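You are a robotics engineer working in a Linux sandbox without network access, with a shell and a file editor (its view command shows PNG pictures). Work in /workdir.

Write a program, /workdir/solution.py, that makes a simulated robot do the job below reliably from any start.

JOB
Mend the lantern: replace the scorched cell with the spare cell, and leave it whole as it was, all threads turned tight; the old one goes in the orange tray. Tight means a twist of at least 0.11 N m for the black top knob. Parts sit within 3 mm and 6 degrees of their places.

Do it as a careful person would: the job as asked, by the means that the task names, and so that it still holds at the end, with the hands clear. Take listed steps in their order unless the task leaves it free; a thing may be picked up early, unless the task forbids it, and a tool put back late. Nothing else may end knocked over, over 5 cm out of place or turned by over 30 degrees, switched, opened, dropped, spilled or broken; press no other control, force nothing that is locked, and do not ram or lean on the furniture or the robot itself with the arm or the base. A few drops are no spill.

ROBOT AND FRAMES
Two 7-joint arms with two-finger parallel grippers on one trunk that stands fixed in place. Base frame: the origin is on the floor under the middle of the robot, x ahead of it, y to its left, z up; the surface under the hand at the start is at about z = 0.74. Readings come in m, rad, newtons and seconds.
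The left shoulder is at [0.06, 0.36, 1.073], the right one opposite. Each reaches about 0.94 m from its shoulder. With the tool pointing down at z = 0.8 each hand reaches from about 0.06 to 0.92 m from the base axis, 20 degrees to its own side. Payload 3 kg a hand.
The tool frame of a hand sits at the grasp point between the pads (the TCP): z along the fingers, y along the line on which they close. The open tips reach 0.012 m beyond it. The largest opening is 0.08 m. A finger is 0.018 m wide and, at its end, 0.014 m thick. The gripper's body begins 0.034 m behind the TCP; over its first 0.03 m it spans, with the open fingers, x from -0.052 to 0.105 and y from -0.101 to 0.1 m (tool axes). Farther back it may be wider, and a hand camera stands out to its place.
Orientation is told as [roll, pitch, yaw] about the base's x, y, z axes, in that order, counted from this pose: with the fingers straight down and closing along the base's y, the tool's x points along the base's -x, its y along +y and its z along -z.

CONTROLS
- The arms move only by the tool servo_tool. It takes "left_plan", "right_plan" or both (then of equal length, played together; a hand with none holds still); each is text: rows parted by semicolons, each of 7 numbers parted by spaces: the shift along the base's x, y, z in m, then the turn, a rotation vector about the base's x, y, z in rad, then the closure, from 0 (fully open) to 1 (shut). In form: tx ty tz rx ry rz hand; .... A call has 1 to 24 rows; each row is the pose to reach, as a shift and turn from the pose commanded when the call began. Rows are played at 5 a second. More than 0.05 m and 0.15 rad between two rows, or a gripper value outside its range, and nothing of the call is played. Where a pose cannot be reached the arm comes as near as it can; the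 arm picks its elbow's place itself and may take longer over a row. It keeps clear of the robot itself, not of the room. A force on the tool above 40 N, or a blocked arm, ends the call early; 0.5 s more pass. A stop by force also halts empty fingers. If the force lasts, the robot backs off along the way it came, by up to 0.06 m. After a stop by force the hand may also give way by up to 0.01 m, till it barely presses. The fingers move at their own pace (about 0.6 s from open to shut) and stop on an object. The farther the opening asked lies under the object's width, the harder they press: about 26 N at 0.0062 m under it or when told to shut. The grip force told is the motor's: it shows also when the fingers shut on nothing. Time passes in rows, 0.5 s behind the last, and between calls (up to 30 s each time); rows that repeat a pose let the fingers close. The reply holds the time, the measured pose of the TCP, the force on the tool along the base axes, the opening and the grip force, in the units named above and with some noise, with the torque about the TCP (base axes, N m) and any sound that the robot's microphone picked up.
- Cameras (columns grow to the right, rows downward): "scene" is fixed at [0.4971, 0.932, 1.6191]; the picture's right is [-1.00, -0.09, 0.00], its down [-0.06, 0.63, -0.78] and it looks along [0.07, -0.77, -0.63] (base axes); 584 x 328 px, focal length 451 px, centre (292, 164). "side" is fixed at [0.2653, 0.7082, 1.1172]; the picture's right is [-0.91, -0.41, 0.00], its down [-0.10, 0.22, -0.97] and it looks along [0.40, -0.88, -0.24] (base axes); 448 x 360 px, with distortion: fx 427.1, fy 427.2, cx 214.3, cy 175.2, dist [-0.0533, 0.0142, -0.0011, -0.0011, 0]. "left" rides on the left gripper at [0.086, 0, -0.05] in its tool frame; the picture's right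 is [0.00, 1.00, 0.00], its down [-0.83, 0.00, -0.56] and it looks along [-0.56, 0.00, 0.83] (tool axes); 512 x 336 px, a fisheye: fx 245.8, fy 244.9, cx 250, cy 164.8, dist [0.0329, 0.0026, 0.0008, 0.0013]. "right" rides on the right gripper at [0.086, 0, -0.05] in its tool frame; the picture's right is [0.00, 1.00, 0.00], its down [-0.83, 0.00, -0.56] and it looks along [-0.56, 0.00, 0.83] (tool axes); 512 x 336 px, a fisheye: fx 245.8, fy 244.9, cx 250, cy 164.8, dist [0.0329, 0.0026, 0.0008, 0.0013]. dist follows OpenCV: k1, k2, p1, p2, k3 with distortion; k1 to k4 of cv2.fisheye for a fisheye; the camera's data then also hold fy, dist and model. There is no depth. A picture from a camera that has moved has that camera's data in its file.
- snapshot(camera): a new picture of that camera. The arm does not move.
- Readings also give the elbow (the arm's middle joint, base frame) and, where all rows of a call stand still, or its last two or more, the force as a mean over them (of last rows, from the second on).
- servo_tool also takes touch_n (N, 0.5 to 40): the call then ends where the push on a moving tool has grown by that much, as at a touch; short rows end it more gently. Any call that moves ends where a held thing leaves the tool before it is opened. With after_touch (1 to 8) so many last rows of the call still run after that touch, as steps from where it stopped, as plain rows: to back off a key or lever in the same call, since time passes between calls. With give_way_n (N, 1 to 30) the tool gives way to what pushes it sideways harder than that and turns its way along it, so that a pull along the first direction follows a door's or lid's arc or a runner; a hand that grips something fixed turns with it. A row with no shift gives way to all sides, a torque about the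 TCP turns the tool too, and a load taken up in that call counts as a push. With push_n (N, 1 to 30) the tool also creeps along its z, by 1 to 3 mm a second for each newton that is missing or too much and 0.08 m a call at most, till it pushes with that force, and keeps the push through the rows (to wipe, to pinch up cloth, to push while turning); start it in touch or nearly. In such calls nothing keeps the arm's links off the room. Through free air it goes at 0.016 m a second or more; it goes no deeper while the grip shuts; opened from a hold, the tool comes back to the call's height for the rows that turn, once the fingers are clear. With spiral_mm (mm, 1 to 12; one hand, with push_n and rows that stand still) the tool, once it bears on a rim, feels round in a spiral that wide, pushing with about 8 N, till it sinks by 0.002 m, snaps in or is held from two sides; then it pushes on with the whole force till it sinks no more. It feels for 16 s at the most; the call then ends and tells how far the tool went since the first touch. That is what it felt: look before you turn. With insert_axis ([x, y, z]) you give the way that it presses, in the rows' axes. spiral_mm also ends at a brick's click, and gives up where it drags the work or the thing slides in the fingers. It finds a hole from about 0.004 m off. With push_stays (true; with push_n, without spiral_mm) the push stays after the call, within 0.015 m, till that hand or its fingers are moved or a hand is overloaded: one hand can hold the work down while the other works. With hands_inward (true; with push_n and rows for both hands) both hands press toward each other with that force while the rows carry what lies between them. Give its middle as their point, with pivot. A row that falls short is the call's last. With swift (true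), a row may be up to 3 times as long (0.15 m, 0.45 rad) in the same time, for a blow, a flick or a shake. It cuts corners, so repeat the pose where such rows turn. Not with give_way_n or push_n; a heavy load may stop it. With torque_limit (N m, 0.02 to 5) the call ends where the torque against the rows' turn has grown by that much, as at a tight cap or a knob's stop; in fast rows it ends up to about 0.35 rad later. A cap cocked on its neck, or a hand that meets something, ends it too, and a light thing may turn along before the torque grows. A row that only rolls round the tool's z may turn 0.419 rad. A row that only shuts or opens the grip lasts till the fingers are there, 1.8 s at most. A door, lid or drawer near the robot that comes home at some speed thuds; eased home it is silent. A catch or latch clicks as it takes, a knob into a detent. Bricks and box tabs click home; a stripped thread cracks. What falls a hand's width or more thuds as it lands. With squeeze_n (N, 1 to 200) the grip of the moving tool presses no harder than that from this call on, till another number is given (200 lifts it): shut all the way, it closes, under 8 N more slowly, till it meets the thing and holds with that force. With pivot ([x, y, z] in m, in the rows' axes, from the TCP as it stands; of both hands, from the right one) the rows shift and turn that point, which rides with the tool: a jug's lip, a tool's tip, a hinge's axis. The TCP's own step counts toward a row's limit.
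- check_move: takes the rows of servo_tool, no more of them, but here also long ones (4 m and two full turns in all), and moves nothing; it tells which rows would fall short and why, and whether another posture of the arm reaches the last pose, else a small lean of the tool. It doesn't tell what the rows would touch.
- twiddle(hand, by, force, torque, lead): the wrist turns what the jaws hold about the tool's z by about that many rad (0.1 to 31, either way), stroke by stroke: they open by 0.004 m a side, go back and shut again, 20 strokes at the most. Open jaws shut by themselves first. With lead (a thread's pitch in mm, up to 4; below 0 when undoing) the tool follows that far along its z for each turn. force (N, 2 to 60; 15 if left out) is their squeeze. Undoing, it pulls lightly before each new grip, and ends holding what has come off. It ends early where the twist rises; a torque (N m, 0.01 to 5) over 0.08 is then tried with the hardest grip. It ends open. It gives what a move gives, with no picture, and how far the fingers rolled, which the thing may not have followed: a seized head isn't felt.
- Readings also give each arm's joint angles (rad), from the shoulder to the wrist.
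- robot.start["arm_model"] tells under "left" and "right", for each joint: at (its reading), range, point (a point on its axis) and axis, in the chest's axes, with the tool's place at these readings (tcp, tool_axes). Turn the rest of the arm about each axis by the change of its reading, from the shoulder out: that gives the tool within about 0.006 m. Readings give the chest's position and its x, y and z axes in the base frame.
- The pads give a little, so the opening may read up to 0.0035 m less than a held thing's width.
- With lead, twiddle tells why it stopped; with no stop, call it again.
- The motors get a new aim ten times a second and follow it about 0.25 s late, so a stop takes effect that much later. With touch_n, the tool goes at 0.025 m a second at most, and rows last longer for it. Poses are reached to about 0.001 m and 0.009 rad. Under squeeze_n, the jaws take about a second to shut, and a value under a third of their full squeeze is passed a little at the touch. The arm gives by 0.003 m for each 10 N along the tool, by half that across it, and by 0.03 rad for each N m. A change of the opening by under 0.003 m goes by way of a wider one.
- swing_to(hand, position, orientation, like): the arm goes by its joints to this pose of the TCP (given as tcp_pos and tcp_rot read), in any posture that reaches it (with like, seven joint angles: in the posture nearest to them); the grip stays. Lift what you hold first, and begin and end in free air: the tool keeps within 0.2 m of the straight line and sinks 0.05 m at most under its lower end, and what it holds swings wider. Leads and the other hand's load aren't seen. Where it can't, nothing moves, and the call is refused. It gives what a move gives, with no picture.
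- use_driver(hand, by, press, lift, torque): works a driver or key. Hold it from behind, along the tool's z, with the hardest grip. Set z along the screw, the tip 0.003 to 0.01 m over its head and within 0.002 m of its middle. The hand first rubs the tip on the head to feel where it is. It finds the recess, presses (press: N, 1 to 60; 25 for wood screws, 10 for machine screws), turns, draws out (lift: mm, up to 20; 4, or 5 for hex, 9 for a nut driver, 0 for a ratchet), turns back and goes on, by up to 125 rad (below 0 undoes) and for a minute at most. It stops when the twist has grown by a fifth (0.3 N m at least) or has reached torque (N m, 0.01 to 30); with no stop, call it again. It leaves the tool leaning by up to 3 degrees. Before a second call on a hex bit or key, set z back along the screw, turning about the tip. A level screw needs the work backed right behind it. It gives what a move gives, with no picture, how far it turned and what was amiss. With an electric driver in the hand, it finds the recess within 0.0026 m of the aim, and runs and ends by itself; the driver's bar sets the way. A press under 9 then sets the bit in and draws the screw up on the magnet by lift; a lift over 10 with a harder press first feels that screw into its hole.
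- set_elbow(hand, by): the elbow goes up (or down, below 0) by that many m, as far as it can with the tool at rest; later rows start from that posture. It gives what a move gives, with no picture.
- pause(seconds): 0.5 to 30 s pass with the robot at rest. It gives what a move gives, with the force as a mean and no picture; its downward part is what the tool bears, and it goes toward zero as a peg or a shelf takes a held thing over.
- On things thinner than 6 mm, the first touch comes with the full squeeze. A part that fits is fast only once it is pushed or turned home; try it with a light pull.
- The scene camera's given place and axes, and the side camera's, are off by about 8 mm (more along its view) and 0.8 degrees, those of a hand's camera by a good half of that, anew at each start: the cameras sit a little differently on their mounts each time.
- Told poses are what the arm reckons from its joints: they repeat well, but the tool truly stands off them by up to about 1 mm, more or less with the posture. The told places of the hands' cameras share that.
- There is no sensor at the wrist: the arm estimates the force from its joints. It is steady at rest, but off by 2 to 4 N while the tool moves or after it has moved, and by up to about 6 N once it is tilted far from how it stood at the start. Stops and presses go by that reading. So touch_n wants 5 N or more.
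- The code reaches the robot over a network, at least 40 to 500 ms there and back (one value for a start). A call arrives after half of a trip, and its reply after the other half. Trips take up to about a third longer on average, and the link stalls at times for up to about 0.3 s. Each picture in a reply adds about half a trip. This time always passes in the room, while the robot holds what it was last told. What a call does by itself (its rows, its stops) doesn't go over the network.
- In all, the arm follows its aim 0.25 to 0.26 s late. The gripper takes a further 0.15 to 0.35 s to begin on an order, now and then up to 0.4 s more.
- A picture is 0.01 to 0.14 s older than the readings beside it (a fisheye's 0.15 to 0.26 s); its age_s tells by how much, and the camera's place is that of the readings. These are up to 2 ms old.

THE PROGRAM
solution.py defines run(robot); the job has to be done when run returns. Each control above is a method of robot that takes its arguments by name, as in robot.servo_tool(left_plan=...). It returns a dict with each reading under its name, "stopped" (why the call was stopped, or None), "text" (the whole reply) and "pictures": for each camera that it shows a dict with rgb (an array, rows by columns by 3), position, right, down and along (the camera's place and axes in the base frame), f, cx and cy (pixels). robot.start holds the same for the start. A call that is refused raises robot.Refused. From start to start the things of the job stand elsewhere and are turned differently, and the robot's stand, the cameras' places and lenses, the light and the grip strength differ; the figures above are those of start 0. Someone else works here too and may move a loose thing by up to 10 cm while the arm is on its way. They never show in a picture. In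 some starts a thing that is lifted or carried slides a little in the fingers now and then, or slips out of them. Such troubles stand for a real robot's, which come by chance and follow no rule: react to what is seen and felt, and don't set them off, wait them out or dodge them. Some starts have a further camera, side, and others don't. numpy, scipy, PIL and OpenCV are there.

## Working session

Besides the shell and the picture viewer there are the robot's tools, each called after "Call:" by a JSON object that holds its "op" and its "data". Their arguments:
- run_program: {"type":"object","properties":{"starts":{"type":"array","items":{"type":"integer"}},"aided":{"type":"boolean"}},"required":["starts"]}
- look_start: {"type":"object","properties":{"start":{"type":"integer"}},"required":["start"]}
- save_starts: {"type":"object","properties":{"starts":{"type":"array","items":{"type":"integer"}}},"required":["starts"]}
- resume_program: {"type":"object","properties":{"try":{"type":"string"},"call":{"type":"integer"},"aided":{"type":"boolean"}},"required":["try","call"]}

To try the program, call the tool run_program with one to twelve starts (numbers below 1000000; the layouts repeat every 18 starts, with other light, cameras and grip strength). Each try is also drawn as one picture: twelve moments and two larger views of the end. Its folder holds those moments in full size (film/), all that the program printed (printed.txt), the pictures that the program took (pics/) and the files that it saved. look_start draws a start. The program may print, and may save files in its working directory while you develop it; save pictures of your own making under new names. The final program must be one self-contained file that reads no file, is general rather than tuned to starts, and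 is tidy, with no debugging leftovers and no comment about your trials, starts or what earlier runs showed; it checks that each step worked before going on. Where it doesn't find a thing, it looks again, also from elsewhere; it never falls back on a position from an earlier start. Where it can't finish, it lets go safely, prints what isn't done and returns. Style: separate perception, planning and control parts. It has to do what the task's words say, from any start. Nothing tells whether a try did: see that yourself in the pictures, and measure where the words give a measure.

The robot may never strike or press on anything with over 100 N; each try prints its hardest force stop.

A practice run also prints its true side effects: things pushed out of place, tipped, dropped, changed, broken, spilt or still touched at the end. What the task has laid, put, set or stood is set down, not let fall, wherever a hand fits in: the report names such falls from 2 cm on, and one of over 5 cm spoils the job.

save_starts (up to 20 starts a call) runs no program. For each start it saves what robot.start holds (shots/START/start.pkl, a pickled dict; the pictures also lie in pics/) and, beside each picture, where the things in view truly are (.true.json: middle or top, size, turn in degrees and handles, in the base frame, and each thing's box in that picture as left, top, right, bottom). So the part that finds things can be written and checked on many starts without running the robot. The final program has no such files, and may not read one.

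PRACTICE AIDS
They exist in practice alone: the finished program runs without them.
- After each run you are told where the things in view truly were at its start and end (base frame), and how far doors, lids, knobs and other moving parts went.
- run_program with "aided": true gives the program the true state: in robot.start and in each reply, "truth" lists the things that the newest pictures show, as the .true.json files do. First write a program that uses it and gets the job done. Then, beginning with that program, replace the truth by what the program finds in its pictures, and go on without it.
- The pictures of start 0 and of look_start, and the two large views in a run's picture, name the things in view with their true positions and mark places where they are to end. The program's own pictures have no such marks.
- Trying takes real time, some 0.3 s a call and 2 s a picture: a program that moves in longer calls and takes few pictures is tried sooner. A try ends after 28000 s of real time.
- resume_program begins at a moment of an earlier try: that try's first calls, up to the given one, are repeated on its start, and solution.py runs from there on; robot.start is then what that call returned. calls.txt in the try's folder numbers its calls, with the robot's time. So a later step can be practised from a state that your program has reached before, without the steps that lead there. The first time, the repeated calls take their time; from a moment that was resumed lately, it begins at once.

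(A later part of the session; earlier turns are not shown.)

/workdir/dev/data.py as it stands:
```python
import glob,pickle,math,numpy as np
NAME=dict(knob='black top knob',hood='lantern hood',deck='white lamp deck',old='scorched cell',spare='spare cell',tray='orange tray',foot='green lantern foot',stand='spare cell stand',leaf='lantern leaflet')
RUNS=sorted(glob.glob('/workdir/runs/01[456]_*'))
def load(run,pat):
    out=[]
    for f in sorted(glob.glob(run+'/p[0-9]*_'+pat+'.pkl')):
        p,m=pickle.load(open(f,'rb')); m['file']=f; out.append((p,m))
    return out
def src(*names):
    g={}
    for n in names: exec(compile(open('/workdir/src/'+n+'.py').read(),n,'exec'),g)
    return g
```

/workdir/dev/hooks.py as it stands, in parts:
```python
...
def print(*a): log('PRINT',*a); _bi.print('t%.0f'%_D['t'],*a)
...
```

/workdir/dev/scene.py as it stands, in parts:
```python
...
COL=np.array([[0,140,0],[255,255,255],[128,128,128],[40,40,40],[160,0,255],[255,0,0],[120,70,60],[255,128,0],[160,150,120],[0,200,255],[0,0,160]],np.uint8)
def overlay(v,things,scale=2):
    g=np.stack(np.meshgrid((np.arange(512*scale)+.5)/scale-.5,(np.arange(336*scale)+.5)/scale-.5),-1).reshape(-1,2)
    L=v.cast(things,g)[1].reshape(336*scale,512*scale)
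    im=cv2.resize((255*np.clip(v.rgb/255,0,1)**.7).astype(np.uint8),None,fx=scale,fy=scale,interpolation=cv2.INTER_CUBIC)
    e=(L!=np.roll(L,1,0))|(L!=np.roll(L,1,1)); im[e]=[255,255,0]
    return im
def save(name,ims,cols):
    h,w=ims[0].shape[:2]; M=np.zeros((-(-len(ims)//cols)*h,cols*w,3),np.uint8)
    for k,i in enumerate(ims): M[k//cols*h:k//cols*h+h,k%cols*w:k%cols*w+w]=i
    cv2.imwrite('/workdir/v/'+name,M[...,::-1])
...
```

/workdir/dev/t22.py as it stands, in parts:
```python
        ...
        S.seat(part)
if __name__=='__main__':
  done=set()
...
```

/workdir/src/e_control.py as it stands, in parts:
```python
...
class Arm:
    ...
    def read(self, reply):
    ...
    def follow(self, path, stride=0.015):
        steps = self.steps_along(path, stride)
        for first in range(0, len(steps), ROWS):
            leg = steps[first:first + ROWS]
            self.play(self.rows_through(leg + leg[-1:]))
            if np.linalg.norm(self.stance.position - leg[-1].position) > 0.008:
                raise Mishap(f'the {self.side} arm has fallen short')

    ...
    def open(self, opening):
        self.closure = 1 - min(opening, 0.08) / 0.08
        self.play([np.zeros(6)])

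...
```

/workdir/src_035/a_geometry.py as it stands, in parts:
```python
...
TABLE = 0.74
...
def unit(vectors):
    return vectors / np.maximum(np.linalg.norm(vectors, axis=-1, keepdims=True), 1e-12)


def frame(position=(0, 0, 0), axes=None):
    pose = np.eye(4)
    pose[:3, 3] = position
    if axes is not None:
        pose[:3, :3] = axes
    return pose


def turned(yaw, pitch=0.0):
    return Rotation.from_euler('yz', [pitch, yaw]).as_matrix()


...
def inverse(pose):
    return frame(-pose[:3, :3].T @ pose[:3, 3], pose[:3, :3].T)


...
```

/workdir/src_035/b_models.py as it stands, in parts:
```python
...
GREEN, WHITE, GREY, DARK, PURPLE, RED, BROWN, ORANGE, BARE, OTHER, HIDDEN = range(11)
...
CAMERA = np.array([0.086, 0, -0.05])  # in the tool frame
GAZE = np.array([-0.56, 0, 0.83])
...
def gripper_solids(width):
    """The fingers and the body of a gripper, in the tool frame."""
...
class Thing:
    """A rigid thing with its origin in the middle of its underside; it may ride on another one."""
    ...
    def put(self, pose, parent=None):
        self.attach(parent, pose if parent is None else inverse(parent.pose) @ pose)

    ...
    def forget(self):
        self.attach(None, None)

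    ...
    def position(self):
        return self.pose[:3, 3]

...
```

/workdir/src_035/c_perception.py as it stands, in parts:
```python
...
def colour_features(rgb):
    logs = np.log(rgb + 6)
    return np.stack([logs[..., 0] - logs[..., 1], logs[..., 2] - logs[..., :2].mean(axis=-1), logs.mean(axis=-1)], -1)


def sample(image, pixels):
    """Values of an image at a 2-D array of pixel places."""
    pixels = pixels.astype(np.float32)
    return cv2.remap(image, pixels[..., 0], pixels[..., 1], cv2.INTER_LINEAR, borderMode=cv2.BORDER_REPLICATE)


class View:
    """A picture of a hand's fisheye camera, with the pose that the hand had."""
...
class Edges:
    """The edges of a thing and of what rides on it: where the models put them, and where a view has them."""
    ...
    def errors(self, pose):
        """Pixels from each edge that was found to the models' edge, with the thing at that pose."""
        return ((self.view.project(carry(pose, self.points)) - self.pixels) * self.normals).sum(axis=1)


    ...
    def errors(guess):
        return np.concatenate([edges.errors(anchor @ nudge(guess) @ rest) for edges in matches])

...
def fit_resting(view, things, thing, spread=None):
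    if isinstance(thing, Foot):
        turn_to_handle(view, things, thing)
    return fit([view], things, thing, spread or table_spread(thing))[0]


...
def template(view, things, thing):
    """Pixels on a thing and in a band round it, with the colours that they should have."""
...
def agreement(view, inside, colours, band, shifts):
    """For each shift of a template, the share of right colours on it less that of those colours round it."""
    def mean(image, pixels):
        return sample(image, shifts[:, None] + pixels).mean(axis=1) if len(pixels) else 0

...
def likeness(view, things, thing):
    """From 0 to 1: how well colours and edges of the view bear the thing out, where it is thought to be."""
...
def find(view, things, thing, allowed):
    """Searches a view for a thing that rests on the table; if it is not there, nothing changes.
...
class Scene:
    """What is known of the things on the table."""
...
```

View /workdir/runs/035_start204/film.png

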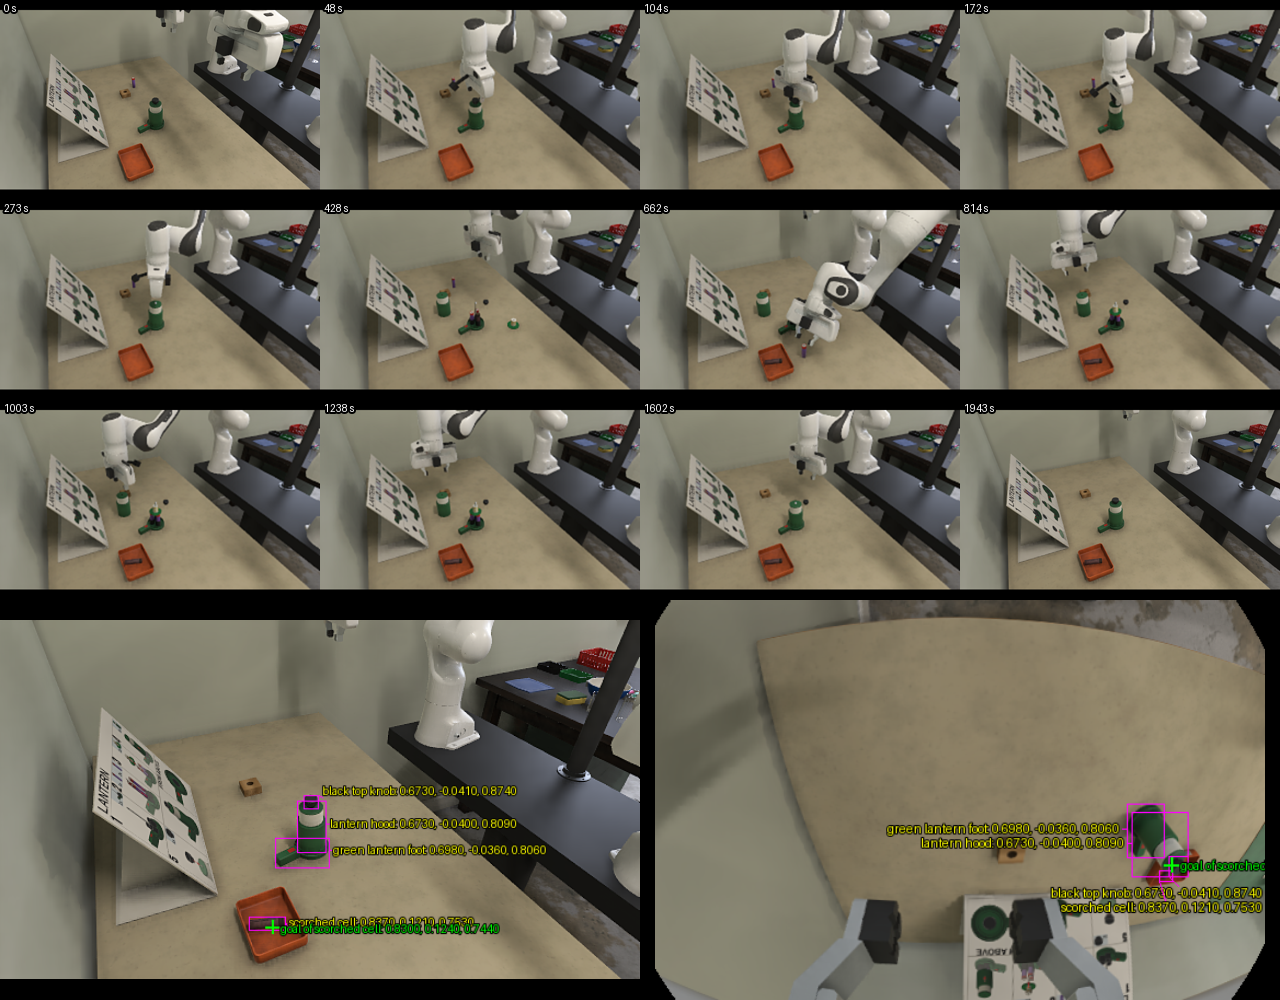

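```bash
cd /workdir; python - <<'E'
import json,glob,numpy as np
T={}
for l in open('runs/035_start204/calls.txt'):
    a=l.split()
    if a and a[0].isdigit(): T[int(a[0])]=a[1]
fs=sorted((int(f.split('/')[-1].split('_')[0]),f) for f in glob.glob('runs/035_start204/pics/*.json') if 'true' not in f)
for n,f in fs:
    if 490<n<640 or 850<n<960:
        p=json.load(open(f)); print(f.split('/')[-1][:-5],np.round(p['position'],3),np.round(p['along'],2))
E
head -3 runs/035_start204/calls.txt; sed -n 1,400p src/c_perception.py
```

```text
491_right [ 0.696 -0.199  0.966] [ 0.54  0.14 -0.83]
495_right [ 0.697 -0.201  0.936] [ 0.54  0.14 -0.83]
498_right [ 0.667 -0.208  1.013] [ 0.42  0.11 -0.9 ]
503_right [ 0.775 -0.332  0.993] [ 0.01  0.56 -0.83]
507_right [ 0.696 -0.2    0.966] [ 0.54  0.14 -0.83]
511_right [ 0.696 -0.201  0.934] [ 0.55  0.14 -0.83]
514_right [ 0.668 -0.208  1.014] [ 0.42  0.11 -0.9 ]
518_right [ 0.776 -0.331  0.994] [ 0.01  0.56 -0.83]
522_right [ 0.696 -0.202  0.965] [ 0.54  0.14 -0.83]
526_right [ 0.697 -0.2    0.935] [ 0.54  0.13 -0.83]
530_right [ 0.667 -0.207  1.014] [ 0.42  0.11 -0.9 ]
534_right [ 0.776 -0.33   0.993] [ 0.01  0.56 -0.83]
540_right [ 0.705 -0.048  0.994] [ 0.28 -0.48 -0.83]
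544_right [ 0.697 -0.2    0.966] [ 0.54  0.13 -0.83]
548_right [ 0.697 -0.201  0.935] [ 0.54  0.14 -0.83]
551_right [ 0.667 -0.207  1.014] [ 0.42  0.1  -0.9 ]
556_right [ 0.776 -0.331  0.994] [ 0.01  0.56 -0.83]
562_right [ 0.705 -0.048  0.994] [ 0.28 -0.49 -0.83]
566_right [ 0.696 -0.2    0.966] [ 0.54  0.14 -0.83]
570_right [ 0.697 -0.2    0.934] [ 0.54  0.14 -0.83]
573_right [ 0.667 -0.208  1.014] [ 0.42  0.11 -0.9 ]
577_right [ 0.776 -0.331  0.994] [ 0.01  0.56 -0.83]
581_right [ 0.696 -0.201  0.966] [ 0.54  0.14 -0.83]
586_right [ 0.696 -0.199  0.936] [ 0.54  0.13 -0.83]
589_right [ 0.668 -0.208  1.014] [ 0.42  0.11 -0.9 ]
593_right [ 0.776 -0.33   0.995] [ 0.01  0.56 -0.83]
597_right [ 0.697 -0.2    0.966] [ 0.54  0.14 -0.83]
601_right [ 0.696 -0.201  0.935] [ 0.54  0.14 -0.83]
604_right [ 0.667 -0.207  1.014] [ 0.42  0.11 -0.9 ]
608_right [ 0.776 -0.33   0.994] [ 0.01  0.56 -0.83]
612_right [ 0.696 -0.2    0.966] [ 0.54  0.13 -0.83]
617_right [ 0.696 -0.2    0.935] [ 0.55  0.14 -0.83]
620_right [ 0.667 -0.208  1.014] [ 0.42  0.1  -0.9 ]
624_right [ 0.775 -0.331  0.994] [ 0.02  0.57 -0.82]
630_right [ 0.705 -0.048  0.994] [ 0.28 -0.49 -0.83]
634_right [ 0.697 -0.199  0.966] [ 0.55  0.13 -0.83]
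638_right [ 0.696 -0.2    0.935] [ 0.55  0.13 -0.83]
855_right [ 0.706 -0.048  0.994] [ 0.28 -0.49 -0.83]
859_right [ 0.697 -0.199  0.966] [ 0.54  0.13 -0.83]
863_right [ 0.696 -0.201  0.934] [ 0.55  0.14 -0.82]
866_right [ 0.667 -0.208  1.014] [ 0.42  0.11 -0.9 ]
870_right [ 0.776 -0.33   0.994] [ 0.01  0.56 -0.83]
877_right [ 0.706 -0.048  0.994] [ 0.28 -0.49 -0.83]
881_right [ 0.697 -0.2    0.966] [ 0.55  0.14 -0.83]
885_right [ 0.696 -0.2    0.935] [ 0.55  0.14 -0.83]
888_right [ 0.667 -0.208  1.014] [ 0.42  0.11 -0.9 ]
892_right [ 0.776 -0.331  0.994] [ 0.01  0.56 -0.83]
896_right [ 0.697 -0.2    0.966] [ 0.55  0.14 -0.83]
900_right [ 0.696 -0.201  0.934] [ 0.55  0.14 -0.83]
903_right [ 0.668 -0.207  1.015] [ 0.41  0.1  -0.91]
907_right [ 0.776 -0.331  0.994] [ 0.01  0.56 -0.83]
911_right [ 0.697 -0.2    0.966] [ 0.54  0.14 -0.83]
915_right [ 0.696 -0.2    0.935] [ 0.55  0.13 -0.83]
919_right [ 0.667 -0.208  1.014] [ 0.42  0.11 -0.9 ]
923_right [ 0.776 -0.33   0.994] [ 0.01  0.56 -0.83]
927_right [ 0.696 -0.201  0.965] [ 0.54  0.14 -0.83]
931_right [ 0.696 -0.2    0.935] [ 0.54  0.14 -0.83]
937_right [ 0.696 -0.2    0.924] [ 0.55  0.14 -0.82]
941_right [ 0.597 -0.076  1.034] [ 0.5   0.26 -0.82]
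944_right [ 0.598 -0.075  1.023] [ 0.5   0.27 -0.83]
948_right [ 0.597 -0.076  1.022] [ 0.5   0.26 -0.82]
957_right [ 0.598 -0.075  0.948] [ 0.5   0.26 -0.82]
1 2.4 s servo_tool
2 4.5 s servo_tool
3 5.0 s check_move
# ======================================================================================
# Perception
# ======================================================================================

TABLE_RGB = np.array([120.0, 112.0, 92.0])
# Shades of each colour: mean and spread of (red against green, blue against both, brightness), in logarithms.
PALETTE = [
    (GREEN, (-0.45, -0.11, 3.75), (0.11, 0.055, 0.38)),
    (GREEN, (-0.75, -0.13, 3.95), (0.12, 0.05, 0.3)),
    (WHITE, (0.0, -0.05, 4.85), (0.027, 0.05, 0.3)),
    (WHITE, (0.09, -0.8, 4.4), (0.04, 0.3, 0.3)),
    (GREY, (0.0, -0.03, 4.2), (0.03, 0.05, 0.2)),
    (DARK, (-0.02, 0.0, 3.45), (0.06, 0.08, 0.35)),
    (DARK, (0.11, -0.23, 3.45), (0.04, 0.08, 0.2)),
    (PURPLE, (0.29, 0.38, 4.05), (0.06, 0.11, 0.3)),
    (RED, (0.98, -0.58, 3.95), (0.16, 0.11, 0.33)),
    (BROWN, (0.25, -0.11, 3.75), (0.05, 0.045, 0.25)),
    (ORANGE, (0.68, -0.86, 4.1), (0.1, 0.15, 0.38)),
    (BARE, (0.064, -0.22, 4.65), (0.016, 0.022, 0.27)),
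    (OTHER, (0.235, -0.53, 4.1), (0.035, 0.07, 0.3)),
]
SURE = 0.5  # the likeness from which a thing counts as seen
WORK_AREA = np.array([[0.3, -0.8], [1.05, 0.6]])
ATTITUDES = [turned(math.tau * index / count, math.radians(tilt))  # of a round part, all over the sphere
             for tilt, count in zip(range(0, 181, 30), (1, 6, 10, 12, 10, 6, 1)) for index in range(count)]


def colour_features(rgb):
    logs = np.log(rgb + 6)
    return np.stack([logs[..., 0] - logs[..., 1], logs[..., 2] - logs[..., :2].mean(axis=-1), logs.mean(axis=-1)], -1)


def sample(image, pixels):
    """Values of an image at a 2-D array of pixel places."""
    pixels = pixels.astype(np.float32)
    return cv2.remap(image, pixels[..., 0], pixels[..., 1], cv2.INTER_LINEAR, borderMode=cv2.BORDER_REPLICATE)


class View:
    """A picture of a hand's fisheye camera, with the pose that the hand had."""

    def __init__(self, picture, hand, mount):
        self.hand = hand
        self.told = frame(picture['position'], np.column_stack([picture[key] for key in ('right', 'down', 'along')]))
        self.focal = np.array([picture['f'], picture['fy']])
        self.centre = np.array([picture['cx'], picture['cy']]) - 0.5
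        self.distortion = np.array(picture['dist'])
        self.remount(mount)
        self.rgb = self.balanced(picture['rgb'].astype(np.float32))
        self.size = np.array(self.rgb.shape[1::-1])
        self.colours = self.classified(cv2.GaussianBlur(self.rgb, (0, 0), 0.7))

    def remount(self, mount):
        """Takes the camera's offset from its told pose: three shifts and three turns."""
        self.pose = self.told @ nudge(mount)

    @staticmethod
    def balanced(rgb):
        """The picture with its colour cast and exposure taken from the table top."""
        pixels = rgb[::4, ::4].reshape(-1, 3)
        features = colour_features(pixels)
        table = colour_features(TABLE_RGB)
        for window in (0.12, 0.06):
            chosen = (np.abs(features - table) < (window, window, 0.6)).all(axis=1)
            if chosen.mean() < 0.03:
                return rgb
            table = np.median(features[chosen], axis=0)
        gain = TABLE_RGB / np.median(pixels[chosen], axis=0)
        return (rgb * gain / math.sqrt(gain.mean())).astype(np.float32)

    @staticmethod
    def classified(rgb):
        """For each colour of the palette, how likely each pixel is to have it."""
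        features = colour_features(rgb)
        likelihood = np.zeros((HIDDEN, *rgb.shape[:2]), np.float32)
        likelihood[OTHER] = 0.5
        for colour, mean, spread in PALETTE:
            distance = (((features - np.float32(mean)) / np.float32(spread)) ** 2).sum(axis=-1)
            likelihood[colour] += (1 + distance / 6) ** -4.5 / np.prod(spread)
        likelihood /= likelihood.sum(axis=0)
        likelihood[[WHITE, DARK]] += likelihood[GREY]  # white in the shade, or black with a sheen
        return likelihood

    def bend(self, angle):
        return angle * (1 + sum(k * angle ** (2 * i + 2) for i, k in enumerate(self.distortion)))

    def project(self, points):
        seen = carry(inverse(self.pose), points)
        angle = np.arctan2(np.linalg.norm(seen[..., :2], axis=-1, keepdims=True), seen[..., 2:])
        return self.centre + self.focal * self.bend(angle) * unit(seen[..., :2])

    def rays(self, pixels):
        bent = (pixels - self.centre) / self.focal
        angles = np.linspace(0, 1.8, 200)
        angle = np.interp(np.linalg.norm(bent, axis=-1, keepdims=True), self.bend(angles), angles)
        return np.concatenate([np.sin(angle) * unit(bent), np.cos(angle)], axis=-1) @ self.pose[:3, :3].T

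    def ground(self, pixels, height):
        """Where the rays of these pixels come down to a height."""
        rays, eye = self.rays(pixels), self.pose[:3, 3]
        return eye + rays * (height - eye[2]) / np.minimum(rays[..., 2:], -0.05)

    def contains(self, pixels, margin=4):
        """Which pixel places lie in the picture and clear of its black corners."""
        return (((pixels >= margin) & (pixels < self.size - margin)).all(axis=-1)
                & (np.linalg.norm(pixels - self.size / 2, axis=-1) < 0.53 * self.size[0]))

    def cast(self, things, pixels):
        """The solid and the colour that each pixel shows by the models; OTHER where there is none."""
        rays = self.rays(pixels)
        nearest = np.full(len(pixels), np.inf)
        solids, colours = np.full(len(pixels), None), np.full(len(pixels), OTHER)
        for thing in [thing for thing in things if thing.known] + [self.hand]:
            back = inverse(thing.pose)
            eye, turned_rays = carry(back, self.pose[:3, 3]), rays @ back[:3, :3].T
            for solid in thing.solids:
                distance = solid.hit(eye, turned_rays)
                nearer = distance < nearest
                nearest[nearer], solids[nearer], colours[nearer] = distance[nearer], solid, solid.colour
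        colours[~self.contains(pixels)] = HIDDEN
        return solids, colours


class Edges:
    """The edges of a thing and of what rides on it: where the models put them, and where a view has them."""

    def __init__(self, view, things, thing, window):
        self.view = view
        points, tangents, owners = self.outline(things, thing)
        pixels = view.project(points)
        along = unit(view.project(points + 1e-4 * tangents) - pixels)
        normals = along[:, ::-1] * (1, -1)
        offsets = np.array([-2.0, -0.3, 0.3, 2.0])
        solids, colours = (values.reshape(4, -1) for values in
                           view.cast(things, (pixels + offsets[:, None, None] * normals).reshape(-1, 2)))
        before, after = solids[1] == owners, solids[2] == owners
        visible = ((before != after) & (colours[0] == colours[1]) & (colours[1] != colours[2])
                   & (colours[2] == colours[3]) & (colours != HIDDEN).all(axis=0))
        normals[after] *= -1
        inner, outer = np.where(after, colours[2], colours[1]), np.where(after, colours[1], colours[2])
        self.expected = int(visible.sum())
        self.points, self.pixels, self.normals = np.zeros((0, 3)), np.zeros((0, 2)), np.zeros((0, 2))
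        self.owners = owners[:0]
        if self.expected:
            pixels, normals = pixels[visible], normals[visible]
            shift, found = self.search(pixels, normals, inner[visible], outer[visible], window)
            self.points = carry(inverse(thing.pose), points[visible][found])
            self.pixels, self.normals = (pixels + shift[:, None] * normals)[found], normals[found]
            self.owners = owners[visible][found]

    def outline(self, things, thing):
        eye = self.view.pose[:3, 3]
        spacing = np.linalg.norm(thing.position + 0.03 * thing.axis - eye) / 120
        points, tangents, owners = [], [], []
        for member in (other for other in things if other.rides_on(thing)):
            pose = member.pose
            for solid in member.solids:
                for curve, direction in solid.outline(carry(inverse(pose), eye), spacing):
                    points.append(carry(pose, curve))
                    tangents.append(direction @ pose[:3, :3].T)
                    owners += [solid] * len(curve)
        return np.vstack(points), np.vstack(tangents), np.array(owners)

    def search(self, pixels, normals, inner, outer, window):
        """How far along each normal the inner colour gives way to the outer one, and whether it does."""
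        steps = np.arange(-window - 4, window + 4.1, 0.5)
        places = pixels[:, None] + steps[:, None] * normals[:, None]
        signal = np.zeros(places.shape[:2])
        for colour in set(inner) | set(outer) - {OTHER}:
            signal += sample(self.view.colours[colour], places) * ((inner == colour) * 1.0 - (outer == colour))[:, None]
        signal[outer == OTHER] *= 2
        drop = ndimage.correlate1d(signal, np.r_[[0.2] * 5, 0, [-0.2] * 5], axis=1)[:, 8:-8]
        best = np.argmax(drop - 0.25 * np.abs(steps[8:-8]) / window, axis=1)
        rows = np.arange(len(best))
        profile = sample(self.view.rgb, places) ** 2.2 / 100 ** 1.2
        contrast = profile[rows, best + 3] - profile[rows, best + 13]
        slope = np.maximum(-np.gradient(np.einsum('nsc,nc->ns', profile, unit(contrast)), axis=1), 0) ** 2
        shift = steps[best + 8]
        for _ in range(3):
            weight = slope * np.exp(-((steps - shift[:, None]) / 1.6) ** 2) + 1e-9
            shift = (weight * steps).sum(axis=1) / weight.sum(axis=1)
        return shift, (drop[rows, best] > 0.6) & (np.linalg.norm(contrast, axis=1) > 3)

    def errors(self, pose):
        """Pixels from each edge that was found to the models' edge, with the thing at that pose."""
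        return ((self.view.project(carry(pose, self.points)) - self.pixels) * self.normals).sum(axis=1)


def fit(views, things, thing, spread, axes=None, windows=(10, 5, 3, 2)):
    """Moves a thing until its edges lie on those in the views, and returns the edges of each view.

    The spread tells how far it may be off: three shifts and three turns, along the given axes.
    """
    anchor = frame(thing.position, axes)
    rest, twist = inverse(anchor) @ thing.pose, np.zeros(6)

    def errors(guess):
        return np.concatenate([edges.errors(anchor @ nudge(guess) @ rest) for edges in matches])

    for window in windows:
        matches = [Edges(view, things, thing, window) for view in views]
        if sum(len(edges.points) for edges in matches) < 8:
            break
        twist = solve(errors, spread, 0.3 + window / 12, twist)
        thing.put(anchor @ nudge(twist) @ rest, thing.parent)
    return matches


def turn_to_handle(view, things, foot):
    """Turns the lantern to where the view shows its handle, or to where the handle may be hidden."""
    turns = np.linspace(-math.pi, math.pi, 181)
    poses = [foot.pose @ frame(axes=turned(turn)) for turn in turns]
    pixels = view.project(np.array([carry(pose, Foot.HANDLE) for pose in poses]))
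    solids, colours = view.cast(things, pixels.reshape(-1, 2))
    handle = [solid for solid in foot.solids if isinstance(solid, Box)]
    shown = (colours == OTHER) | ((colours != HIDDEN) & [solid in handle for solid in solids])
    evidence = (sample(view.colours[GREEN], pixels) - 0.5) * shown.reshape(pixels.shape[:2])
    foot.put(poses[np.argmax(evidence.mean(axis=1) - 0.05 * np.sqrt(np.abs(turns)))])


def fit_resting(view, things, thing, spread=None):
    if isinstance(thing, Foot):
        turn_to_handle(view, things, thing)
    return fit([view], things, thing, spread or table_spread(thing))[0]


def calibrate(views, things, thing):
    """The true mount of a camera, from its views of one thing on the table; the thing is placed too."""
    position, spread, matches = thing.position, table_spread(thing), []
    for view in views:
        view.remount(np.zeros(6))
        thing.put(frame(position, turned(thing.yaw)))
        slide(view, things, thing, 24)
        matches.append(fit_resting(view, things, thing, (0.01, 0.01, 0.01, 0.02, 0.02, 0.1)))
    start = frame(position, turned(thing.yaw))

    def place(guess):
        for each in views:
            each.remount(guess[:6])
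        thing.put(frame(guess[6:9]) @ start @ nudge(np.r_[0, 0, 0, guess[9:]]))

    def errors(guess):
        place(guess)
        return np.concatenate([edges.errors(thing.pose) for edges in matches])

    unknowns = np.zeros(12)
    for _ in range(3):
        unknowns = solve(errors, (0.005,) * 3 + (0.006,) * 3 + spread, 0.6, unknowns)
        place(unknowns)
        matches = [Edges(view, things, thing, 3) for view in views]
    return unknowns[:6]


def template(view, things, thing):
    """Pixels on a thing and in a band round it, with the colours that they should have."""
    members = [other for other in things if other.rides_on(thing)]
    corners = view.project(np.vstack([carry(member.pose, member.skin) for member in members]))
    low, high = np.maximum(corners.min(axis=0), -40), np.minimum(corners.max(axis=0), view.size + 40)
    step = max(1.0, math.sqrt(np.prod(np.maximum(high - low, 1)) / 900))
    grid = np.stack(np.meshgrid(*(np.arange(a - 4 * step, max(a, b) + 4 * step, step) for a, b in zip(low, high))), -1)
    solids, colours = view.cast(things, grid.reshape(-1, 2))
    own = {solid for member in members for solid in member.solids}
    inside = np.array([solid in own for solid in solids]).reshape(grid.shape[:2])
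    colours = colours.reshape(inside.shape)
    band = ndimage.binary_dilation(inside, iterations=3) & (colours == OTHER)
    inside &= colours != HIDDEN
    return grid[inside], colours[inside], grid[band]


def agreement(view, inside, colours, band, shifts):
    """For each shift of a template, the share of right colours on it less that of those colours round it."""
    def mean(image, pixels):
        return sample(image, shifts[:, None] + pixels).mean(axis=1) if len(pixels) else 0

    present = np.unique(colours)
    shares = np.array([(colours == colour).mean() for colour in present]) ** 0.5
    score = sum(share * mean(view.colours[colour], inside[colours == colour]) for colour, share in zip(present, shares))
    telling = present[present != WHITE]  # blurred borders look white
    return score / shares.sum() - 0.5 * mean(view.colours[telling].sum(axis=0), band)


def shift_to_match(views, things, thing, shifts):
    """Moves a thing by the shift at which its colours match the views best, and returns how well they do."""
    middle, scores = thing.middle, -1e-3 * np.linalg.norm(shifts, axis=1)
    for view in views:
        inside, colours, band = template(view, things, thing)
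        if len(inside) >= 12:
            scores += agreement(view, inside, colours, band, view.project(middle + shifts) - view.project(middle))
    thing.put(frame(shifts[np.argmax(scores)]) @ thing.pose, thing.parent)
    return scores.max() / len(views)


def slide(view, things, thing, reach):
    """Slides a thing over the table to where its colours match best, by up to so many pixels."""
    middle = thing.middle
    places = view.ground(view.project(middle) + lattice(reach, 17, 2), middle[2])
    return shift_to_match([view], things, thing, places - middle)


def likeness(view, things, thing):
    """From 0 to 1: how well colours and edges of the view bear the thing out, where it is thought to be."""
    inside, colours, band = template(view, things, thing)
    edges = Edges(view, things, thing, 2)
    if len(inside) < 12 or edges.expected < 15:
        return 0.0
    sharp = np.count_nonzero(np.abs(edges.errors(thing.pose)) < 1.3) / edges.expected
    return math.sqrt(max(0.0, agreement(view, inside, colours, band, np.zeros((1, 2)))[0]) * sharp)


def table_spread(thing):
    """How a thing can move on the table; a round one that stands has no heading."""
    has_heading = not (isinstance(thing, Part) and (thing.upright or thing.upside_down))
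    return 0.01, 0.01, 0.0004, 0, 0, 0.1 * has_heading


def resting(thing, pose):
    """The pose, raised or lowered till the thing lies on the table."""
    lowest = 0 if pose[2, 2] > 0.99 else (thing.skin @ pose[2, :3]).min()
    return frame(UP * (TABLE - lowest - pose[2, 3])) @ pose


def come_to_rest(part):
    """The pose on the table that a part takes when it is let go."""
    stands = part.axis[2] > math.cos(part.righting_tilt)
    axes = turned(part.yaw) if stands else turned(bearing(part.axis), part.fallen_tilt)
    return resting(part, frame(part.position if stands else part.middle - axes[:, 2] * part.height / 2, axes))


def follow(view, things, thing):
    """Measures a thing near its last place and at its last height; if it is not there, nothing changes."""
    before = thing.pose
    on_table = resting(thing, before)
    for reach in (0, 24):
        thing.put(on_table if abs(on_table[2, 3] - before[2, 3]) < 0.003 else before)
        if reach:
            slide(view, things, thing, reach)
        fit_resting(view, things, thing)
        if likeness(view, things, thing) > SURE:
            return True
    thing.put(before)
    return False


def visibility(view, things, thing):
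    """The share of a thing that is neither hidden nor out of the picture."""
    members = [other for other in things if other.rides_on(thing)]
    pixels = view.project(np.vstack([carry(member.pose, member.skin[::7]) for member in members]))
    own = {solid for member in members for solid in member.solids}
    solids, colours = view.cast(things, pixels)
    return np.mean([solid in own or colour == OTHER for solid, colour in zip(solids, colours)] & view.contains(pixels))


def blobs(view, things, thing, allowed):
    """Pixel places of the largest patches of a thing's colours that other things do not explain."""
    others = [other for other in things if not other.rides_on(thing)]
    grid = np.stack(np.meshgrid(*(np.arange(0.0, size, 2) for size in view.size)), -1)
    colours = list({solid.colour for solid in thing.solids} - {WHITE})
    explained = view.cast(others, grid.reshape(-1, 2))[1].reshape(grid.shape[:2])
    chosen = ((sample(view.colours[colours].sum(axis=0), grid) > 0.5) & allowed(view.ground(grid, TABLE + 0.02))
              & ~ndimage.binary_dilation(np.isin(explained, colours + [HIDDEN])))
    patches, count = ndimage.label(ndimage.binary_opening(chosen, np.ones((2, 2))))
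    ground = (sample(view.colours[BARE], grid) > 0.5) | ~np.isin(explained, (OTHER, HIDDEN))
    ranked = []
    for patch in (patches == index + 1 for index in range(count)):
        around = ndimage.binary_dilation(patch, iterations=4) & ~patch
        if patch.sum() >= 6 and ground[around].mean() > 0.15:
            ranked.append((-patch.sum(), *grid[patch].mean(axis=0)))
    return [np.array(pixel) for _, *pixel in sorted(ranked)[:5]]


def find(view, things, thing, allowed):
    """Searches a view for a thing that rests on the table; if it is not there, nothing changes.

    The last argument tells for an array of points whether the thing may be there.
    """
    before = thing.parent, thing.local
    thing.put(frame())
    best = SURE, None
    for pixel in blobs(view, things, thing, allowed):
        guesses = []
        for rest in thing.rests:
            axes = turned(*rest)
            middle = view.ground(pixel, TABLE + 0.015)
            thing.put(resting(thing, frame(middle - axes[:, 2] * thing.height / 2, axes)))
            slide(view, things, thing, 10 / np.linalg.norm(middle - view.pose[:3, 3]))
            odds = 1 if thing.upright else 0.85
            guesses.append((odds * slide(view, things, thing, 6), odds, thing.pose))
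        for rough, odds, pose in sorted(guesses, key=lambda guess: -guess[0])[:3]:
            if rough > 0.25:
                thing.put(pose)
                fit_resting(view, things, thing)
                if allowed(thing.middle):
                    best = max(best, (odds * likeness(view, things, thing), thing.pose), key=lambda found: found[0])
    thing.attach(*(before if best[1] is None else (None, best[1])))
    return best[1] is not None


def support(views, things, part):
    """How well the two views that show a part best bear it out, if each may place it a little differently."""
    pose, scores = part.pose, []
```

```bash
cd /workdir/dev; cat > t23.py <<'E'
from scene import *
import json
from PIL import Image
CAM=frame(CAMERA,np.column_stack([(0,1,0),unit(np.array((-.83,0,-.56))),unit(GAZE)]))
def pic(run,n,side='right',width=.08,mount=np.zeros(6)):
    f='/workdir/runs/%s/pics/%03d_%s'%(run,n,side)
    p=json.load(open(f+'.json')); p['rgb']=np.array(Image.open(f+'.png').convert('RGB'))
    told=frame(p['position'],np.column_stack([p[k] for k in('right','down','along')]))
    h=Thing('hand',gripper_solids(width)); h.put(told@inverse(CAM))
    return View(p,h,mount)
def classes(v): return cv2.resize(COL[v.colours.argmax(0)],None,fx=1.5,fy=1.5,interpolation=0)
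if __name__=='__main__':
    S=Scene(); S.foot.put(frame([.676,-.026,TABLE],turned(-3.1))); S.knob.forget(); S.hood.forget()
    v=pic('035_start204',491); print(v.hand.position,find(v,S.things,S.hood,S.possible),S.hood.position,likeness(v,S.things,S.hood))
    pose=S.hood.pose; ims=[]
    for n in(491,495,511,526,548,915,931):
        v=pic('035_start204',n,width=.08 if n==491 else .076); S.hood.put(pose)
        fit_resting(v,S.things,S.hood); i,c,b=template(v,S.things,S.hood); e=Edges(v,S.things,S.hood,2)
        print(n,S.hood.position.round(4),'like %.2f agree %.2f sharp %d/%d'%(likeness(v,S.things,S.hood),agreement(v,i,c,b,np.zeros((1,2)))[0],np.count_nonzero(np.abs(e.errors(S.hood.pose))<1.3),e.expected),{int(k):(int((c==k).sum()),round(float(sample(v.colours[k],i[c==k][None]).mean()),2)) for k in np.unique(c)})
        if n in(491,495): ims+=[cv2.resize(overlay(v,S.things),(768,504)),classes(v)]
    save('h204.png',ims,2)
E
OMP_NUM_THREADS=1 python t23.py
```

```text
Traceback (most recent call last):
  File "/workdir/dev/t23.py", line 14, in <module>
    v=pic('035_start204',491); print(v.hand.position,find(v,S.things,S.hood,S.possible),S.hood.position,likeness(v,S.things,S.hood))
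                                                                                        ^^^^^^^^^^^^^^^
  File "b_models", line 125, in position
TypeError: 'NoneType' object is not subscriptable
```

View /workdir/v/h204.png

```text
The path /workdir/v/h204.png does not exist. Please provide a valid path.
```

View /workdir/runs/035_start204/pics/491_right.png

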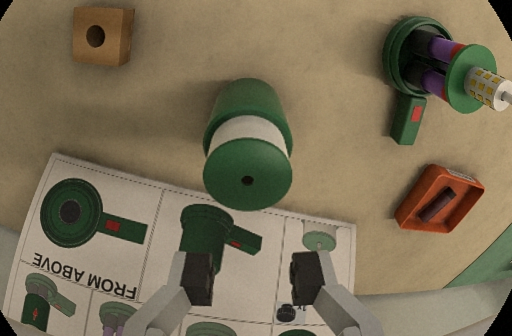

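```bash
cd /workdir/dev; python - <<'E'
s=open('t23.py').read()
s=s.replace("v=pic('035_start204',491); print(v.hand.position,find(v,S.things,S.hood,S.possible),S.hood.position,likeness(v,S.things,S.hood))","v=pic('035_start204',491); S.hood.put(frame([*v.hand.position[:2],TABLE])); print(v.hand.position,follow(v,S.things,S.hood),S.hood.position,likeness(v,S.things,S.hood))")
open('t23.py','w').write(s)
E
OMP_NUM_THREADS=1 python t23.py
```

```text
[ 0.78000169 -0.17786165  0.9162264 ] True [ 0.78271261 -0.17844933  0.74051695] 0.5155401857628629
491 [ 0.7825 -0.1786  0.7411] like 0.56 agree 0.50 sharp 197/314 {0: (619, 0.7), 1: (111, 0.04)}
495 [ 0.783  -0.1779  0.7412] like 0.44 agree 0.44 sharp 162/366 {0: (581, 0.72), 1: (141, 0.06)}
511 [ 0.7827 -0.178   0.7413] like 0.46 agree 0.44 sharp 179/368 {0: (579, 0.72), 1: (143, 0.07)}
526 [ 0.7827 -0.178   0.7413] like 0.47 agree 0.44 sharp 182/368 {0: (586, 0.71), 1: (137, 0.05)}
548 [ 0.783  -0.1779  0.7412] like 0.46 agree 0.44 sharp 172/366 {0: (576, 0.72), 1: (144, 0.06)}
915 [ 0.7829 -0.1781  0.7413] like 0.48 agree 0.44 sharp 189/369 {0: (582, 0.72), 1: (143, 0.06)}
931 [ 0.7828 -0.1779  0.7412] like 0.47 agree 0.45 sharp 185/368 {0: (580, 0.73), 1: (142, 0.06)}
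```

View /workdir/v/h204.png

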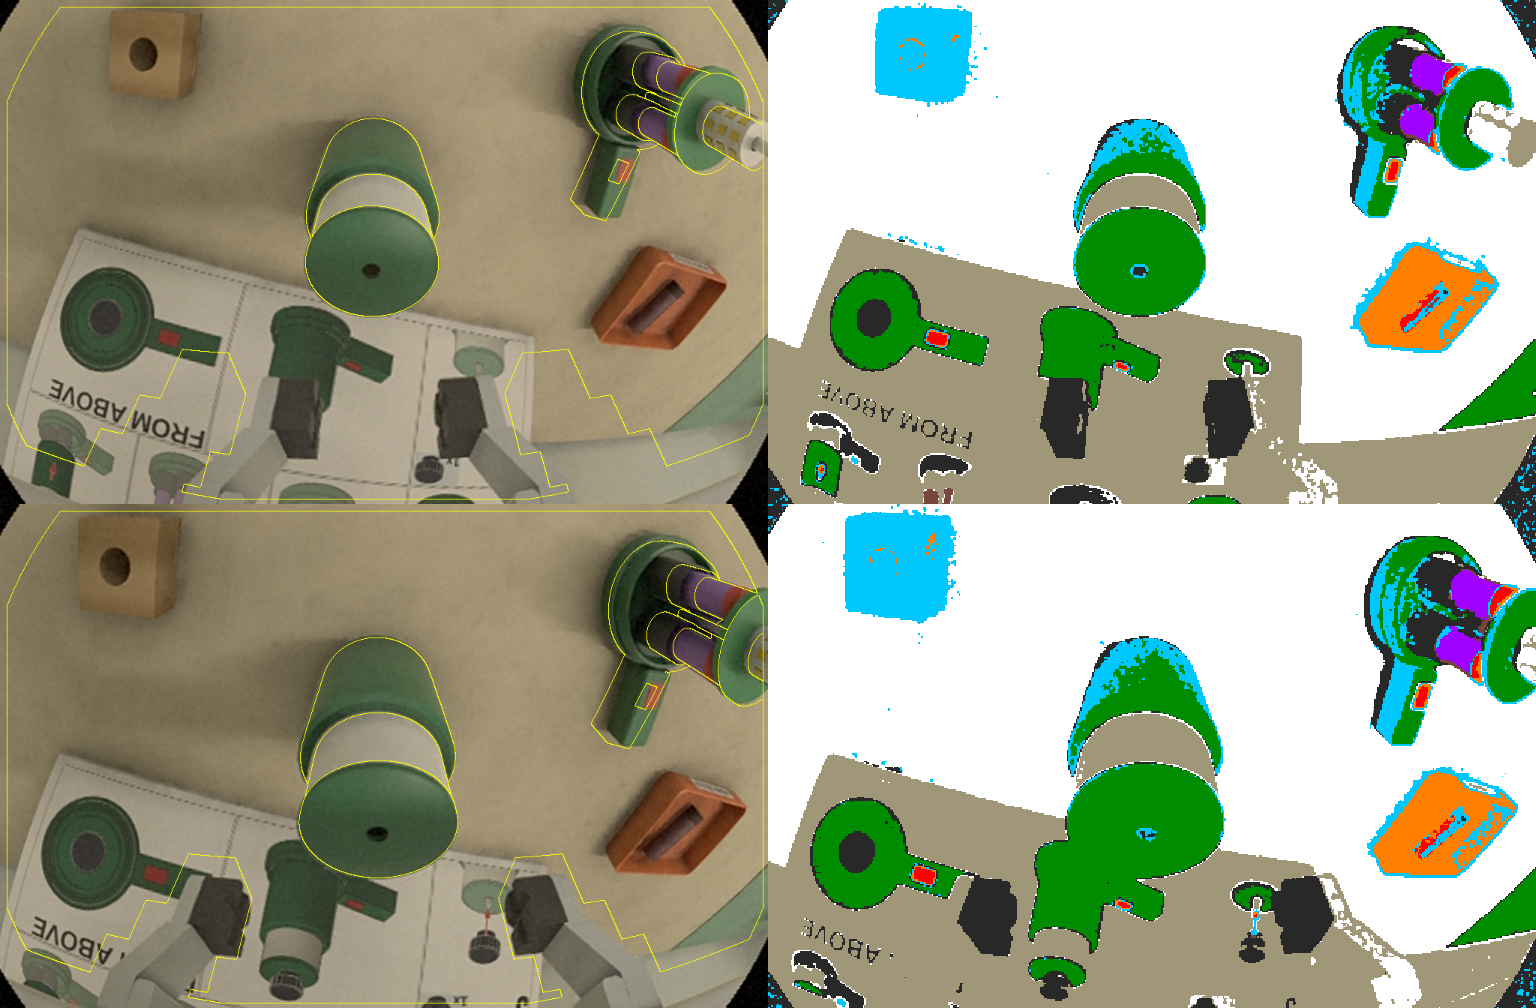

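```bash
cd /workdir/dev; cat > t24.py <<'E'
from t23 import *
for n in(491,495):
    v=pic('035_start204',n); S=Scene(); S.foot.put(frame([.676,-.026,TABLE],turned(-3.1))); S.hood.put(frame([.7828,-.178,.741]))
    raw=np.array(Image.open('/workdir/runs/035_start204/pics/%03d_right.png'%n).convert('RGB')).astype(float)
    print('gain',np.median((v.rgb/np.maximum(raw,1)).reshape(-1,3),axis=0))
    i,c,b=template(v,S.things,S.hood); F=colour_features(cv2.GaussianBlur(v.rgb,(0,0),.7))
    for name,px in(('white',i[c==WHITE]),('green',i[c==GREEN]),('table L',np.array([(x,y) for x in range(40,180,8) for y in range(85,120,8)],float)),('table R',np.array([(x,y) for x in range(310,370,8) for y in range(20,170,8)],float)),('leaflet',np.array([(x,y) for x in range(140,160,3) for y in range(200,215,3)],float))):
        f=sample(F,px[None])[0]; print(n,name,np.median(f,axis=0).round(3),f.std(0).round(3))
E
OMP_NUM_THREADS=1 python t24.py; cat data.py; ls ../runs | sed 's/_start.*//' | uniq -c | tr '\n' ' '; nproc
```

```text
gain [0.87395214 0.87590729 0.82465227]
491 white [ 0.057 -0.219  4.843] [0.02  0.025 0.127]
491 green [-0.358 -0.291  3.957] [0.118 0.042 0.241]
491 table L [ 0.128 -0.411  4.458] [0.008 0.012 0.07 ]
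491 table R [ 0.129 -0.392  4.775] [0.007 0.007 0.073]
491 leaflet [ 0.079 -0.218  4.905] [0.005 0.008 0.058]
gain [0.90746062 0.91496759 0.85805443]
495 white [ 0.054 -0.22   4.789] [0.018 0.025 0.143]
495 green [-0.348 -0.293  3.866] [0.114 0.043 0.263]
495 table L [ 0.124 -0.411  4.414] [0.009 0.013 0.081]
495 table R [ 0.125 -0.393  4.745] [0.006 0.007 0.036]
495 leaflet [ 0.077 -0.223  4.751] [0.01  0.016 0.121]
import glob,pickle,math,numpy as np
NAME=dict(knob='black top knob',hood='lantern hood',deck='white lamp deck',old='scorched cell',spare='spare cell',tray='orange tray',foot='green lantern foot',stand='spare cell stand',leaf='lantern leaflet')
RUNS=sorted(glob.glob('/workdir/runs/01[456]_*'))
def load(run,pat):
    out=[]
    for f in sorted(glob.glob(run+'/p[0-9]*_'+pat+'.pkl')):
        p,m=pickle.load(open(f,'rb')); m['file']=f; out.append((p,m))
    return out
def src(*names):
    g={}
    for n in names: exec(compile(open('/workdir/src/'+n+'.py').read(),n,'exec'),g)
    return g
      1 002       1 003       1 004       1 005       1 006       1 007       1 008       1 009       1 010       1 011       1 012       1 013       2 014      12 015      12 016       1 017       6 018       1 019       1 020      12 021      12 022       1 023      12 024       1 025      12 026       1 027      12 028       1 029       1 030       3 031      12 032      12 033       6 034      12 035 2
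```

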